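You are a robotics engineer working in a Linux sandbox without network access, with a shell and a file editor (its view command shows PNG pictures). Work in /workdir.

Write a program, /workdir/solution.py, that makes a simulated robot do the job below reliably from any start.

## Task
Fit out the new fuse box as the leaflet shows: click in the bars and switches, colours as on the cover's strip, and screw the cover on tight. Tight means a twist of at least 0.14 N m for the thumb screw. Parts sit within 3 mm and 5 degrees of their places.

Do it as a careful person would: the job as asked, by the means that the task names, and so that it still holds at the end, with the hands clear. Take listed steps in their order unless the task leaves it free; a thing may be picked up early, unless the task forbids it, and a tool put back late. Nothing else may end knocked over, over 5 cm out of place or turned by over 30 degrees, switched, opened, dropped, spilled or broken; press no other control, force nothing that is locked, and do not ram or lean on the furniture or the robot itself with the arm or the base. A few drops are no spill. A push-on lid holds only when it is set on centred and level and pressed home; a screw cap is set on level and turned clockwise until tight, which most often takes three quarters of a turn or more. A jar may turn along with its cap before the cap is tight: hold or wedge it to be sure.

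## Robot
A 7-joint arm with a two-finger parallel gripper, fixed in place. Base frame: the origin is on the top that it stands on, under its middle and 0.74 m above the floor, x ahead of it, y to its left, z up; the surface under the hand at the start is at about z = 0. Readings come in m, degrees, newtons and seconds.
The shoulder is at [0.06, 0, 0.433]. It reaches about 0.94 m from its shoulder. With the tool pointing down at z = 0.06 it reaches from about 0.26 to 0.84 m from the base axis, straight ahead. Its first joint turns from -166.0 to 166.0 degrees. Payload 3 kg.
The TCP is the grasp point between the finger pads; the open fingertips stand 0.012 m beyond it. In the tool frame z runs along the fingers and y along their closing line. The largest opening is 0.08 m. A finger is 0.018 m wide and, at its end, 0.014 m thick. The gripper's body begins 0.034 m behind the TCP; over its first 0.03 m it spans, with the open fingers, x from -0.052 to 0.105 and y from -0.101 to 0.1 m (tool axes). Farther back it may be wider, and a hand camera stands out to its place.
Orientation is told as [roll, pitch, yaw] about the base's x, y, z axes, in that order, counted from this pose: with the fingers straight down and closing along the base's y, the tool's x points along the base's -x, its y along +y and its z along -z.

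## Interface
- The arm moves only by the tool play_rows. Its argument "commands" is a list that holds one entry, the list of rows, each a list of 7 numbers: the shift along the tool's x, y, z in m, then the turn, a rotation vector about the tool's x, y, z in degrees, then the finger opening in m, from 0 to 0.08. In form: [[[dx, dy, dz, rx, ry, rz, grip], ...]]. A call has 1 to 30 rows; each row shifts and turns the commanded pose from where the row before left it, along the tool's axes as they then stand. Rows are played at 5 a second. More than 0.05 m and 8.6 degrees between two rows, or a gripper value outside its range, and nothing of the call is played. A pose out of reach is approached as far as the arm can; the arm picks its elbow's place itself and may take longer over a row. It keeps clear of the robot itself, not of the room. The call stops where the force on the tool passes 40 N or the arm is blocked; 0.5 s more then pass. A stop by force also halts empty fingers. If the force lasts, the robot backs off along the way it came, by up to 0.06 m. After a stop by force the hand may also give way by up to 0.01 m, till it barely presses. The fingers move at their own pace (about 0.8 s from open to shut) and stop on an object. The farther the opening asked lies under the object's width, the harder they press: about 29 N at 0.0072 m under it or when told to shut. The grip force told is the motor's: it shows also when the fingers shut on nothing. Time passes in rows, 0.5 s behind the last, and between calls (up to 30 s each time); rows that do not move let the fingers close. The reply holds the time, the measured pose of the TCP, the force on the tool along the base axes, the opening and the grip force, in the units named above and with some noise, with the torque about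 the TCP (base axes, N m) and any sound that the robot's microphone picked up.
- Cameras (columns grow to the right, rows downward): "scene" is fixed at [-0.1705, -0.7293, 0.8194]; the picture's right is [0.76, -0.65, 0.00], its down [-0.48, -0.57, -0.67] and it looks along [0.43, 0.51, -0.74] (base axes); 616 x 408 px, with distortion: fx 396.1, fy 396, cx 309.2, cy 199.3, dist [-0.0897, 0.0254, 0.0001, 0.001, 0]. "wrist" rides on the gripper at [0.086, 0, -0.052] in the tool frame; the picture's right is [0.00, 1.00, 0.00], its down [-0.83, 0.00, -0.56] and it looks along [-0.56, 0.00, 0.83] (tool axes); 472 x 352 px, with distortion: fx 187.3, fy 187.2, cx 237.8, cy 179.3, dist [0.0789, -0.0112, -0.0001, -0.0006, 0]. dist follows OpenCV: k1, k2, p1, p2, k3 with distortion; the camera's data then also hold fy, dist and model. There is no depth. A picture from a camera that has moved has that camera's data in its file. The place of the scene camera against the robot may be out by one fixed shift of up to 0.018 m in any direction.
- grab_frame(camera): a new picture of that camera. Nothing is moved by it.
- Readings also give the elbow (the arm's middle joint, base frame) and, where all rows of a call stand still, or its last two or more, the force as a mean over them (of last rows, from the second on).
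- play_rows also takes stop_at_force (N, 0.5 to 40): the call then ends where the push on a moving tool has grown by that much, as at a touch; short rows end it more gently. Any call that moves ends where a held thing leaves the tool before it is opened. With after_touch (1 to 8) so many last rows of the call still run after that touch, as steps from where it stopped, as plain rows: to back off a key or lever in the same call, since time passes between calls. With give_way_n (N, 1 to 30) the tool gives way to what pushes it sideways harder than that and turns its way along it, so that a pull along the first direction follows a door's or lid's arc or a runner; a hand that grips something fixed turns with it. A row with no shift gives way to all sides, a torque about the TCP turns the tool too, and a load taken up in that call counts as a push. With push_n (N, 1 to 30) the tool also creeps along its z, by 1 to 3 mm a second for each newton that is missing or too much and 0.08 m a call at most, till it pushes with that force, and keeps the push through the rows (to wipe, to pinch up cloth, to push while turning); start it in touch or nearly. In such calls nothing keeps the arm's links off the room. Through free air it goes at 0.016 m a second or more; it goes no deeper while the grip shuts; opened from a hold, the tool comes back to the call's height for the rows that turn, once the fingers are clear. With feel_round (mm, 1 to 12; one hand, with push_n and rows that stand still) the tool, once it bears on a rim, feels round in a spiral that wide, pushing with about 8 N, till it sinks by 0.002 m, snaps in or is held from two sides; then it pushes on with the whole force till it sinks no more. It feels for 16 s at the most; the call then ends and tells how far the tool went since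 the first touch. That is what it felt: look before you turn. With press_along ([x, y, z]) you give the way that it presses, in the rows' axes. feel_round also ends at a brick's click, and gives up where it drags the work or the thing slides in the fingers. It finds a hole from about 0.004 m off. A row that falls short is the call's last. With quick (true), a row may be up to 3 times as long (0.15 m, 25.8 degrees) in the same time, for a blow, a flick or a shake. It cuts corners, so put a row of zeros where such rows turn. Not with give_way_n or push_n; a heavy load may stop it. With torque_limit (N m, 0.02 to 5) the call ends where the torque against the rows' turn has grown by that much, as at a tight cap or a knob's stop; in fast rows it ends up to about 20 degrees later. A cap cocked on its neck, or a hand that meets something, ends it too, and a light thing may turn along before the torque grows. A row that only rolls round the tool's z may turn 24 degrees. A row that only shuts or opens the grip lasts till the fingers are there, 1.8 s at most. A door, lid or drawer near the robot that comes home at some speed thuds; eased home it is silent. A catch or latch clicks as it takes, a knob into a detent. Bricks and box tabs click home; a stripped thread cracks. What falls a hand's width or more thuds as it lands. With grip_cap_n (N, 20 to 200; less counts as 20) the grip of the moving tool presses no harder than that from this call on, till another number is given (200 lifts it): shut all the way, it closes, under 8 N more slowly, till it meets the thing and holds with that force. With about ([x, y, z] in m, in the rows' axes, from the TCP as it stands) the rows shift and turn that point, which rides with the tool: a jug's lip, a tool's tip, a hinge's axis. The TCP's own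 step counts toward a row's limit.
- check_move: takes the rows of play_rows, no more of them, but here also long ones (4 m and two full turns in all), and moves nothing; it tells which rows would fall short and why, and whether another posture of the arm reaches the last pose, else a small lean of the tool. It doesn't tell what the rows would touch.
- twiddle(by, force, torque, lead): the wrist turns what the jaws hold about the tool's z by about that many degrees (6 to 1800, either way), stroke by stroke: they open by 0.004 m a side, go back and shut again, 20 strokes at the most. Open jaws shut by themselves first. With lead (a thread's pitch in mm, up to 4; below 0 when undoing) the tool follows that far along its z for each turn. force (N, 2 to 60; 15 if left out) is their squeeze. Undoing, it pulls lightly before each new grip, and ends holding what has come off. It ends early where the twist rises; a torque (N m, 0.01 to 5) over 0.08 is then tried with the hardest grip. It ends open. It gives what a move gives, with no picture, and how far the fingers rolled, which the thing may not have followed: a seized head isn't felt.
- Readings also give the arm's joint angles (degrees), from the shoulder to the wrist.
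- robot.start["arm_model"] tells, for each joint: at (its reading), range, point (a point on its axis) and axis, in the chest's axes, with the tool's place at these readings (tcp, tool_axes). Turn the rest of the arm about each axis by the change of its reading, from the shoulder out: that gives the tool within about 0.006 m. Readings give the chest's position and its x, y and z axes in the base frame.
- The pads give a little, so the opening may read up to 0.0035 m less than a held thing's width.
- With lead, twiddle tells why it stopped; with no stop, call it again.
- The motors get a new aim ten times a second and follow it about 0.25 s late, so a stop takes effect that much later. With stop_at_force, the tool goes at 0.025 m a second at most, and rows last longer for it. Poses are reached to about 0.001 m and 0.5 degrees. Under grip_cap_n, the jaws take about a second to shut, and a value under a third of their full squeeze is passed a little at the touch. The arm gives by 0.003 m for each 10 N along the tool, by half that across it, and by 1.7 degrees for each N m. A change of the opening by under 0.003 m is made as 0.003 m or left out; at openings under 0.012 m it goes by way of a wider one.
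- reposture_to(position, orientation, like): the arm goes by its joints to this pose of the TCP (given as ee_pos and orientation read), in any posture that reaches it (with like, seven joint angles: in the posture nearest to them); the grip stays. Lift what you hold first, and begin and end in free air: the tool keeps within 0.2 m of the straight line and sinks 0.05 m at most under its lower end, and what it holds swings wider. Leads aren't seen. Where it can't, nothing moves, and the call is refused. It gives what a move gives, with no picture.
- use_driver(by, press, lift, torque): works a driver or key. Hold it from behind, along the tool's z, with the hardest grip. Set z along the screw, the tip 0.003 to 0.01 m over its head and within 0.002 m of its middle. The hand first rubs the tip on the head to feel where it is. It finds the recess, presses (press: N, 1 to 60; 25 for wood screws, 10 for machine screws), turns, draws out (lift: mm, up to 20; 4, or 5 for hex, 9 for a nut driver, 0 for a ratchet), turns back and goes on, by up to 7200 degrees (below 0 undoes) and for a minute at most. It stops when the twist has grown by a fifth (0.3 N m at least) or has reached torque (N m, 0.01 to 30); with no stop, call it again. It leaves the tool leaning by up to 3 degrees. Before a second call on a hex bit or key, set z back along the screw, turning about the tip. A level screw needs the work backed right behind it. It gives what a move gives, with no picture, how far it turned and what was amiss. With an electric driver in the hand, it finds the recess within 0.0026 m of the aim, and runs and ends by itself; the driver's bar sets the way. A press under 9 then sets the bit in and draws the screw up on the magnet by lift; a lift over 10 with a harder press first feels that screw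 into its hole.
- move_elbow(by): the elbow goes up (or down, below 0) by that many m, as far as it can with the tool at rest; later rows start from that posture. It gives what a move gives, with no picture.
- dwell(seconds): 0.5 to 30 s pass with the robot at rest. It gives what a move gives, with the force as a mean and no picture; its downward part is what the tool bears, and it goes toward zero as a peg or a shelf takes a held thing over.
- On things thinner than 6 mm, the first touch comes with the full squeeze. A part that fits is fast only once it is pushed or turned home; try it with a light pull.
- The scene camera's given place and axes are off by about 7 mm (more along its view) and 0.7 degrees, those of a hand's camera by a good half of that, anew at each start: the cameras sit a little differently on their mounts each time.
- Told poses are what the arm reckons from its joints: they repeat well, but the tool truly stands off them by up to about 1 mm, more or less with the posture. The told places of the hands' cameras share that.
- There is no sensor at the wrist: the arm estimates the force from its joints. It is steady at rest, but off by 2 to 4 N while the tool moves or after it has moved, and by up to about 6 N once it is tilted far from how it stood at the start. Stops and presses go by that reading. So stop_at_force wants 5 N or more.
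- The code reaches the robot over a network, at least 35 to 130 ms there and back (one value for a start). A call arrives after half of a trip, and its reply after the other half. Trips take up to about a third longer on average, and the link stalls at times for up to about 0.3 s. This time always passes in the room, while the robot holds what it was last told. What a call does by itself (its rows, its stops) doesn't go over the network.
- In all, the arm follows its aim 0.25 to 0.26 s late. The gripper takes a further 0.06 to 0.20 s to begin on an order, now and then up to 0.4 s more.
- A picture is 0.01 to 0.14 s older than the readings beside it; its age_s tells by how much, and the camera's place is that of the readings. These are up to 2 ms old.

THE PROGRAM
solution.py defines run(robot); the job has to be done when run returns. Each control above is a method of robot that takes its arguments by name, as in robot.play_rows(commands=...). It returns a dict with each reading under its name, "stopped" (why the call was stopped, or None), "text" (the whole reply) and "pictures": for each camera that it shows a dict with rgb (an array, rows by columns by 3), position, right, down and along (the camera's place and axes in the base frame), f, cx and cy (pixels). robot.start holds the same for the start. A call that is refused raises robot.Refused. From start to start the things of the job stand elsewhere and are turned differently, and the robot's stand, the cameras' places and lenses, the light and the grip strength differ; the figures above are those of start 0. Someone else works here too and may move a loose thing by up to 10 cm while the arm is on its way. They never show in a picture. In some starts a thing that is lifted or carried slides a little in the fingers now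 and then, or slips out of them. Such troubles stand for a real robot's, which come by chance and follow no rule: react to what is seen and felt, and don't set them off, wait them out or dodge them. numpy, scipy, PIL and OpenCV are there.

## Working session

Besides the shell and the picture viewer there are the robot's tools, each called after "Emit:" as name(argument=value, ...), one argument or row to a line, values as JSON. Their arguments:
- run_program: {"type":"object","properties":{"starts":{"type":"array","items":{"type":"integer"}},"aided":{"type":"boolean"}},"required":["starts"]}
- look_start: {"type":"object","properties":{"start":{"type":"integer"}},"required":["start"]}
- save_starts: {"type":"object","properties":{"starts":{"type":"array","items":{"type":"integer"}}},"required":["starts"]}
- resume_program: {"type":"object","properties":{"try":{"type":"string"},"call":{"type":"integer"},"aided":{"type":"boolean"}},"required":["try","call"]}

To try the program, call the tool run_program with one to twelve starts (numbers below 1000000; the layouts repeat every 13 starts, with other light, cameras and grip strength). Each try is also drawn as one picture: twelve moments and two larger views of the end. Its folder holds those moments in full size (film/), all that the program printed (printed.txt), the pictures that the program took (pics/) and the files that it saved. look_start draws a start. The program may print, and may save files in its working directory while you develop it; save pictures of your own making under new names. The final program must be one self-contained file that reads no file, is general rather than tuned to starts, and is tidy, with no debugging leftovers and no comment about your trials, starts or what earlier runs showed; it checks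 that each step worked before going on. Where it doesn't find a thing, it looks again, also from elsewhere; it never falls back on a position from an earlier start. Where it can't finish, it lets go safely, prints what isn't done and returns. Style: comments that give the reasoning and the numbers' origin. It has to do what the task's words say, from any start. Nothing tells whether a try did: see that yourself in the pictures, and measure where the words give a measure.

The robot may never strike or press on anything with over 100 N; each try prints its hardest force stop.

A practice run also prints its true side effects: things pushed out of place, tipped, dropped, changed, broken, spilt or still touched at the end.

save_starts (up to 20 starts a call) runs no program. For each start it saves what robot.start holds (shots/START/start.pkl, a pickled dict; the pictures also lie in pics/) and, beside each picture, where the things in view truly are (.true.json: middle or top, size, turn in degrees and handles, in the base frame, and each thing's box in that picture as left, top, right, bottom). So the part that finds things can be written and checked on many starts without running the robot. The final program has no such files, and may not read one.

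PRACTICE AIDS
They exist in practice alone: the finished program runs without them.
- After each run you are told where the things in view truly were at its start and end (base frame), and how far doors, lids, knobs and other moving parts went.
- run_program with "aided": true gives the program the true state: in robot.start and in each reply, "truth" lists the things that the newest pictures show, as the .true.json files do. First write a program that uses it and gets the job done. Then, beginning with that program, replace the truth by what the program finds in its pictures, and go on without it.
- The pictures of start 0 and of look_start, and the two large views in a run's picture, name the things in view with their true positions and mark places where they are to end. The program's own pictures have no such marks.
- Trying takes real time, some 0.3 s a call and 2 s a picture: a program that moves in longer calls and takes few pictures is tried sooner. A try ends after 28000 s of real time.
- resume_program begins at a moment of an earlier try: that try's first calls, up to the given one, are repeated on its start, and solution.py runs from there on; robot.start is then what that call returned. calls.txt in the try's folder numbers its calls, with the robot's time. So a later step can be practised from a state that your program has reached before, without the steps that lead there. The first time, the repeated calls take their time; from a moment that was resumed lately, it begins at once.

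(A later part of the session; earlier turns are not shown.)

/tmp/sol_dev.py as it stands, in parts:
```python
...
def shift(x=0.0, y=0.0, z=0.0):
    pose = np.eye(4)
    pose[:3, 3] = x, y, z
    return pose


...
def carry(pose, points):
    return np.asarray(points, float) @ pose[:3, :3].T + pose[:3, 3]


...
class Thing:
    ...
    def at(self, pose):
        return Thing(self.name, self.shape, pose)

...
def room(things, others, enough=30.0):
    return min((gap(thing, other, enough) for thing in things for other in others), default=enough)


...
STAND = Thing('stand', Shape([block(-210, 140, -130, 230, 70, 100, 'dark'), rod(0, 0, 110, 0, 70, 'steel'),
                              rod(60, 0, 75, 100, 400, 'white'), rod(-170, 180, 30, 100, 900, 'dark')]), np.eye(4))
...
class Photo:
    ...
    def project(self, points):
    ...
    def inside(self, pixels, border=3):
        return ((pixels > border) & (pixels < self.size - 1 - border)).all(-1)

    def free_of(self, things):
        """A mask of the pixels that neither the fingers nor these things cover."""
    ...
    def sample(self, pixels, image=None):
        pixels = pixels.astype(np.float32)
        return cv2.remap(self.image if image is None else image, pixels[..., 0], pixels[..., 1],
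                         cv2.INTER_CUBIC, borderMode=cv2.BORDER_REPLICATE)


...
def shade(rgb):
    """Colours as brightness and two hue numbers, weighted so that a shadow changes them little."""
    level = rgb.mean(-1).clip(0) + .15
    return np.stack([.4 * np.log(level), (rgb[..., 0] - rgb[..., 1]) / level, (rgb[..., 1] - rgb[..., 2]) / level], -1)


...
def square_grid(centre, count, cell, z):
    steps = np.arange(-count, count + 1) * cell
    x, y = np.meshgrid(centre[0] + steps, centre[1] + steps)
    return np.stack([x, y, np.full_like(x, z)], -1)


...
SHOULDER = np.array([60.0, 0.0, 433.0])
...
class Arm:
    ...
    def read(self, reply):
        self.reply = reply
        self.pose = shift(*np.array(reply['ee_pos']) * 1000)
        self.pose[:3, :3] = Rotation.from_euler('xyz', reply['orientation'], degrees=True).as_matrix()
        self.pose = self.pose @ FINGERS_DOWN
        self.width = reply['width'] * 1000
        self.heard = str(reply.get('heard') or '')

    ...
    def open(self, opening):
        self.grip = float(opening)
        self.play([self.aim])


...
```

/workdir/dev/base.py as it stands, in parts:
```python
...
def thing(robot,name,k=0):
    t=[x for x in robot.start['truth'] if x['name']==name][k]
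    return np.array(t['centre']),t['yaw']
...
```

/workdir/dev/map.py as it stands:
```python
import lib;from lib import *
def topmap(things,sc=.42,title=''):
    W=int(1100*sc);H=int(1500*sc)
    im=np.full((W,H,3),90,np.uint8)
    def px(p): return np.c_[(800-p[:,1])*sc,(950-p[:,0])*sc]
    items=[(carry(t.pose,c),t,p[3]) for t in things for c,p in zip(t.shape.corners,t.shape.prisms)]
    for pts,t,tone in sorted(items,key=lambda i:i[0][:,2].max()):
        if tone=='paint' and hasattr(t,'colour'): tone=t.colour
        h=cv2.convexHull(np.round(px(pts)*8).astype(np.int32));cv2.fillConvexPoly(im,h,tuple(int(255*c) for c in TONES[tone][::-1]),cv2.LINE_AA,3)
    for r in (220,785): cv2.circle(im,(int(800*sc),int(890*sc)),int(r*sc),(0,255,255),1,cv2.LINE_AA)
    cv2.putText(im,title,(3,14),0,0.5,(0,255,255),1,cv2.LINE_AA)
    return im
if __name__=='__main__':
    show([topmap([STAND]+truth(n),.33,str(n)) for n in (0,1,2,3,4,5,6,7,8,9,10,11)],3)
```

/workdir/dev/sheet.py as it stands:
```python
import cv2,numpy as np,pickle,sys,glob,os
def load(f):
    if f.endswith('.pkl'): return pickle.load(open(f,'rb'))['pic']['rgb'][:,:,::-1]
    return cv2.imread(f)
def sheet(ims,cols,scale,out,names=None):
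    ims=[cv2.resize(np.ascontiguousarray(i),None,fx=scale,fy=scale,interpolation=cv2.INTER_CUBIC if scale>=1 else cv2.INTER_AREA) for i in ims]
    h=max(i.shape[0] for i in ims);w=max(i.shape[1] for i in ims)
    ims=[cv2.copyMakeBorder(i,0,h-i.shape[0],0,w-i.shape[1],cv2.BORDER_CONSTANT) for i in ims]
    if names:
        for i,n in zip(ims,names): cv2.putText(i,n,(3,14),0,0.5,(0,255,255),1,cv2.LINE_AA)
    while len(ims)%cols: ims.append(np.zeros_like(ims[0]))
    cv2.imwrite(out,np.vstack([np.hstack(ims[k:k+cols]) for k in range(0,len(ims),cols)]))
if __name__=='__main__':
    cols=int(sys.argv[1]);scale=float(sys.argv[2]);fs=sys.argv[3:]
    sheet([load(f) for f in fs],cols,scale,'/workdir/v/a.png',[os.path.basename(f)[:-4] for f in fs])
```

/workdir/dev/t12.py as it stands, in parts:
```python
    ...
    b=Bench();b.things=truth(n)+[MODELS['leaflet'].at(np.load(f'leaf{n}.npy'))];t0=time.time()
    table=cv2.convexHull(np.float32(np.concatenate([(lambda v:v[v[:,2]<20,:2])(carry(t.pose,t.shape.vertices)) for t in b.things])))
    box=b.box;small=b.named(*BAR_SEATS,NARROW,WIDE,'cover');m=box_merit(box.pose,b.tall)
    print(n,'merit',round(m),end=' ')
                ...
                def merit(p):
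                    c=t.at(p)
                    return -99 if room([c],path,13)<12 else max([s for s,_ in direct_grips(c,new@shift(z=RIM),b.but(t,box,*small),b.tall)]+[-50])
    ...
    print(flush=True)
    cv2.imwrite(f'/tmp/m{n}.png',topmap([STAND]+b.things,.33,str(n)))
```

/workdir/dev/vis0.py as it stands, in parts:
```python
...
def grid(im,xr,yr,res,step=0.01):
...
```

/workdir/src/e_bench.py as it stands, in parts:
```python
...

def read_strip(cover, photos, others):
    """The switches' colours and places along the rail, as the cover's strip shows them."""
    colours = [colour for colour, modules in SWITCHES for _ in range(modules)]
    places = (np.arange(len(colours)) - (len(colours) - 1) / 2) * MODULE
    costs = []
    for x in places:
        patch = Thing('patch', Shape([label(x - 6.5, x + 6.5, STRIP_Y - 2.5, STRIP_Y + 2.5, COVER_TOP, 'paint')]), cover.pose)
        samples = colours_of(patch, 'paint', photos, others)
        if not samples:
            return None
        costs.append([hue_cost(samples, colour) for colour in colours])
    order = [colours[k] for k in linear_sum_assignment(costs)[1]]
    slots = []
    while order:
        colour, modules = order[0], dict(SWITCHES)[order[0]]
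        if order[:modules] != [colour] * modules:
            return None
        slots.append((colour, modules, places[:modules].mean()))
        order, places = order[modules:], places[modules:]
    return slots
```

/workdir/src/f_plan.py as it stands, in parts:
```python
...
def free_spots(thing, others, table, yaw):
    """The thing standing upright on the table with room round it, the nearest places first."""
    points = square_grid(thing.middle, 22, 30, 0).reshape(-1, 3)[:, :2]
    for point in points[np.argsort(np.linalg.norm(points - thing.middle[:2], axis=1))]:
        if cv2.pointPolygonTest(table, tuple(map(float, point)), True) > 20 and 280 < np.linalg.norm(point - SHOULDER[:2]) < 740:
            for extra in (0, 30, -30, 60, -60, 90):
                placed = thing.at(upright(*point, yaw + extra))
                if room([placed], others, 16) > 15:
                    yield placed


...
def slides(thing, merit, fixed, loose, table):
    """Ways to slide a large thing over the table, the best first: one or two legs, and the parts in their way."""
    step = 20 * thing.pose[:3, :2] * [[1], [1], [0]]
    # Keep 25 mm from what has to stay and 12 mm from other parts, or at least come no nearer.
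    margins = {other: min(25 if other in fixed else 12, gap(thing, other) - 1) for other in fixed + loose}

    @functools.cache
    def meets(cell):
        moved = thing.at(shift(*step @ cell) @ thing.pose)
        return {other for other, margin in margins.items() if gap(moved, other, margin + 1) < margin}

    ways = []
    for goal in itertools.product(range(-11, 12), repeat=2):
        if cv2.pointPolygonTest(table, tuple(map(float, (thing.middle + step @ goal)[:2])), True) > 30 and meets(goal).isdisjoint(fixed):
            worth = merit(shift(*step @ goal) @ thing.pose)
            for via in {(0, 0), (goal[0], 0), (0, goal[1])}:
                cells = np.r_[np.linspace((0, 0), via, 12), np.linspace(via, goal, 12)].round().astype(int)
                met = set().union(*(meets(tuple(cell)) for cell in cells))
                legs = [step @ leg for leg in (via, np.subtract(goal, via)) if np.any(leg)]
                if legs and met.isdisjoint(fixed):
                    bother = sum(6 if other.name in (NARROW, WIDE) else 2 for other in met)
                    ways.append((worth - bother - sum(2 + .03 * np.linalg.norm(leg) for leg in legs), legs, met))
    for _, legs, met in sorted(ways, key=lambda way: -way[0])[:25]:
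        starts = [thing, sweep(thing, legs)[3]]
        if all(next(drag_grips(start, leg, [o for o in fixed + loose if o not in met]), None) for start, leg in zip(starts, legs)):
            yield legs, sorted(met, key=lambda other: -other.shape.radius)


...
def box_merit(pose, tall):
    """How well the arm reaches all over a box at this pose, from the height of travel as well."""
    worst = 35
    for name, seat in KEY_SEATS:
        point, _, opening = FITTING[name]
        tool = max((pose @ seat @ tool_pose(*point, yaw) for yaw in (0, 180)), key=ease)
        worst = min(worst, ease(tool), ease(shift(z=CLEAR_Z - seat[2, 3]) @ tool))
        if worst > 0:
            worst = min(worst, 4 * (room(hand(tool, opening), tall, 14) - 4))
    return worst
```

View /workdir/v/a.png

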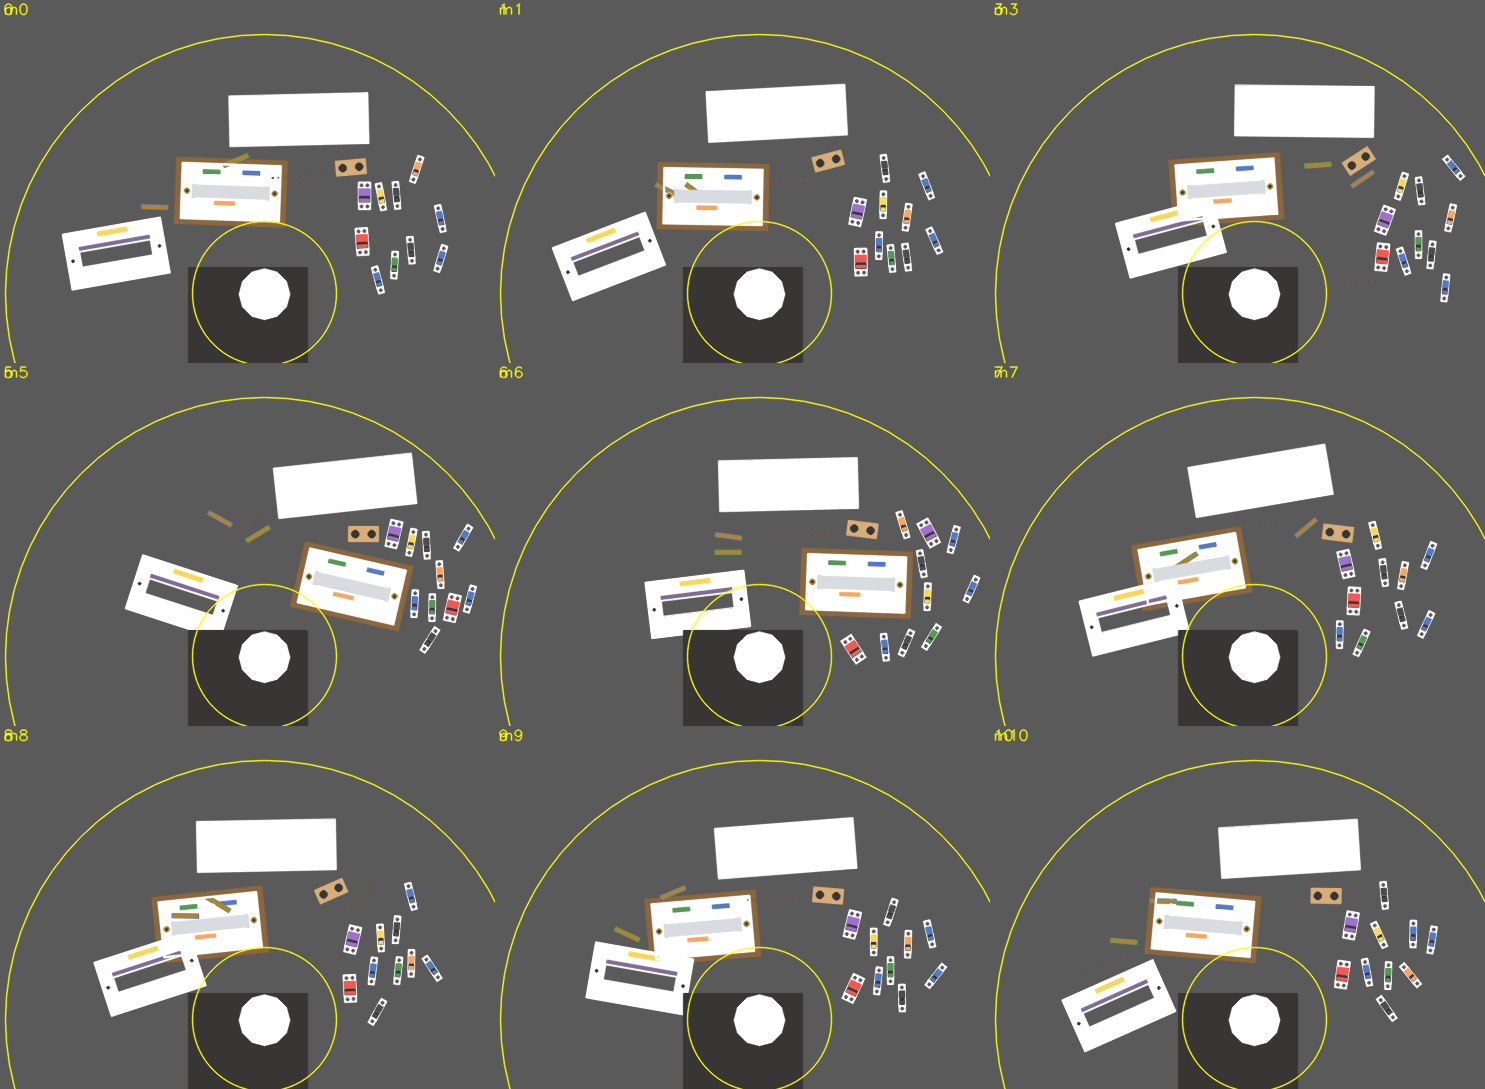

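```bash
cd /workdir; python - <<'E'
s=open('src/e_bench.py').read()
s=s.replace('''def read_strip(''','''class Table:
    """Where a thing may be set down: among the things that stand on the table, and on like wood near them."""
    CELL = 10

    def __init__(self, things, photos):
        self.grid = square_grid((350, 0), 80, self.CELL, 0)
        feet = np.concatenate([carry(thing.pose, thing.shape.vertices) for thing in things])
        among = cv2.fillConvexPoly(np.zeros(self.grid.shape[:2], np.uint8), cv2.convexHull(self.cells(feet[feet[:, 2] < 20])), 1)
        views, votes = np.zeros((2, *among.shape))
        hues = [shade(photo.sample(photo.project(self.grid), cv2.blur(photo.image, (3, 3))))[..., 1:] for photo in photos]
        seen = [photo.inside(photo.project(self.grid)) & (photo.sample(photo.project(self.grid), photo.free_of([STAND, *things])) > .9)
                for photo in photos]
        wood = np.median(np.concatenate([hue[mask & (among > 0)] for hue, mask in zip(hues, seen)]), 0)
        for hue, mask in zip(hues, seen):
            views += mask
            votes += mask & (np.linalg.norm(hue - wood, axis=-1) < .5 * np.linalg.norm(wood))
        bare = cv2.medianBlur(np.uint8((votes > .6 * views) | among), 5) & cv2.dilate(among, np.ones((41, 41)))
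        self.mask = cv2.erode(bare, np.ones((3, 3)))

    def cells(self, points):
        return np.round((points[:, :2] - self.grid[0, 0, :2]) / self.CELL).astype(np.int32).clip(0, len(self.grid) - 1)

    def bears(self, thing):
        """Whether the middle two thirds of the thing lie over the table."""
        columns, rows = self.cells(thing.middle + (carry(thing.pose, thing.shape.vertices) - thing.middle) * .7).T
        return self.mask[rows, columns].all()


def read_strip(''')
open('src/e_bench.py','w').write(s)
s=open('src/f_plan.py').read()
s=s.replace('''        if cv2.pointPolygonTest(table, tuple(map(float, point)), True) > 20 and 280 < np.linalg.norm(point - SHOULDER[:2]) < 740:''','''        if 280 < np.linalg.norm(point - SHOULDER[:2]) < 720:''')
s=s.replace("if room([placed], others, 16) > 15:","if table.bears(placed) and room([placed], others, 16) > 15:")
s=s.replace('''        if cv2.pointPolygonTest(table, tuple(map(float, (thing.middle + step @ goal)[:2])), True) > 30 and meets(goal).isdisjoint(fixed):
            worth = merit(shift(*step @ goal) @ thing.pose)''','''        moved = thing.at(shift(*step @ goal) @ thing.pose)
        if table.bears(moved) and meets(goal).isdisjoint(fixed) and (worth := merit(moved.pose)) > 0:''')
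s=s.replace("    worst = 35\n","    worst = 25\n")
open('src/f_plan.py','w').write(s)
s=open('dev/t12.py').read()
a=s.index("    table=cv2");b=s.index("    box=b.box")
s=s[:a]+"    table=Table(b.things,load(sorted(glob.glob(f'/workdir/runs/010_start{13+min(n,11)}/*[0-9].pkl'))))\n"+s[b:]
s=s.replace("topmap([STAND]+b.things,.33,str(n))","topmap([STAND]+b.things,.33,str(n),table)")
open('dev/t12.py','w').write(s)
s=open('dev/map.py').read()
s=s.replace("title=''):","title='',table=None):").replace("    items=","    if table is not None:\n        for q in px(table.grid[table.mask>0]): cv2.circle(im,(int(q[0]),int(q[1])),2,(50,70,110),-1)\n    items=")
open('dev/map.py','w').write(s)
E
cd dev; export OMP_NUM_THREADS=1 OPENBLAS_NUM_THREADS=1;(python t12.py 0 1 2 3 4 5 >/tmp/o1 2>&1 & python t12.py 6 7 8 9 10 11 >/tmp/o2 2>&1; wait); cat /tmp/o1 /tmp/o2 | sed 's/array//g' | grep .; python sheet.py 3 1 /tmp/m{0,1,2,3,7,8,9,10,11}.png
```

```text
0 merit -47 [([  6., 160.,   0.]), ([80., -3.,  0.])] merit 25 [369.  82.   0. -92.] ['cover', 'busbar', 'earth bar', 'neutral bar'] 2 [([-133.,    0.,   69.,  -90.]), ([-90.,  84.,  46.,   0.])]
    cover [([-17.,  98.,   0.])] [] 20 2
     busbar [507. 233.   0. -92.] 4
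     earth bar [585. 207.   0. -62.] 1
     neutral bar [354. 303.   0. -32.] 0
1 merit -80 [([123., 198.,   0.])] merit 25 [355. 121.   0. -91.] ['cover', 'busbar', 'neutral bar', 'earth bar'] 2 [([-120.,   84.,   46.,    0.])]
    cover [([-36.,  93.,   0.])] [] 20 1
     busbar [ 554. -348.    0. -121.] 2
     neutral bar [ 375.  339.    0. -151.] 0
     earth bar [489. 220.   0. -91.] 1
2 merit 25 
3 merit -53 [([130., 149.,   0.])] merit 25 [383.   5.   0. -86.] ['cover', 'busbar', 'neutral bar', 'earth bar'] 2 [([-90.,  84.,  46.,   0.])]
    cover [([  8., 126.,   0.])] [] 20 1
     busbar [ 517. -432.    0. -146.] 2
     neutral bar [529. 122.   0. -56.] 0
     earth bar [571. 138.   0. -56.] 1
4 merit -64 [([ 87., 168.,   0.])] merit 25 [354. 109.   0. -99.] ['cover', 'busbar', 'neutral bar'] 2 [([-120.,   84.,   46.,    0.])]
    cover [([-37., 114.,   0.])] [] 20 1
     busbar [528. 246.   0. -99.] 2
     neutral bar [ 433.  317.    0. -159.] 0
5 merit -29 [([ 30., -48.,   0.])] merit 21 [ 288. -206.    0. -103.] ['busbar', 'wide switch'] 2 [([ 90.,  84.,  46., 180.])]
     busbar [461.  55.   0. -43.] 2
     wide switch [ 313. -422.    0. -103.] 0
6 merit -7 [([  -3., -100.,    0.])] merit 25 [ 285. -273.    0.  -92.] ['wide switch', 'breaker'] 2 [([133.,   0.,  69., 180.])]
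     wide switch [ 226. -483.    0.  -92.] 2
     breaker [ 243. -539.    0.  -92.] 1
7 merit -76 [([ 60., 234.,   0.])] merit 24 [308. 187.   0. -80.] ['cover', 'busbar', 'earth bar'] 2 [([-120.,   84.,   46.,    0.])]
    cover [([-145.,   87.,    0.])] [] 11.0 1
     busbar [546. 277.   0. -50.] 2
     earth bar [ 442.  268.    0. -110.] 1
8 merit -75 [([ 79., 209.,   0.])] merit 25 [330. 162.   0. -84.] ['cover', 'busbar', 'earth bar', 'neutral bar'] 2 [([-120.,   84.,   46.,    0.])]
    cover [([-132.,   83.,    0.])] [] 19.542068481445312 1
     busbar [ 510. -281.    0. -144.] 2
     earth bar [472. 260.   0. -84.] 1
     neutral bar [436. 360.   0. -84.] 1
9 merit -67 [([-19., 219.,   0.]), ([80.,  7.,  0.])] merit 25 [321. 170.   0. -85.] ['cover', 'busbar', 'earth bar'] 2 [([-133.,    0.,   69.,  -90.]), ([ 0., 84., 38.,  0.])]
    cover [([-151.,   67.,    0.])] [] 12.6168212890625 2
     busbar [ 516.  232.    0. -115.] 2
     earth bar [410. -49.   0. -85.] 1
10 merit -65 [([ 75., 174.,   0.])] merit 25 [346. 136.   0. -95.] ['cover', 'busbar', 'earth bar', 'neutral bar'] 2 [([-120.,   84.,   46.,    0.])]
    cover [([-49., 110.,   0.])] [] 20 1
     busbar [ 527.  201.    0. -125.] 2
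     earth bar [ 509.  246.    0. -125.] 1
     neutral bar [451. 337.   0.  -5.] 0
11 merit 25 
```

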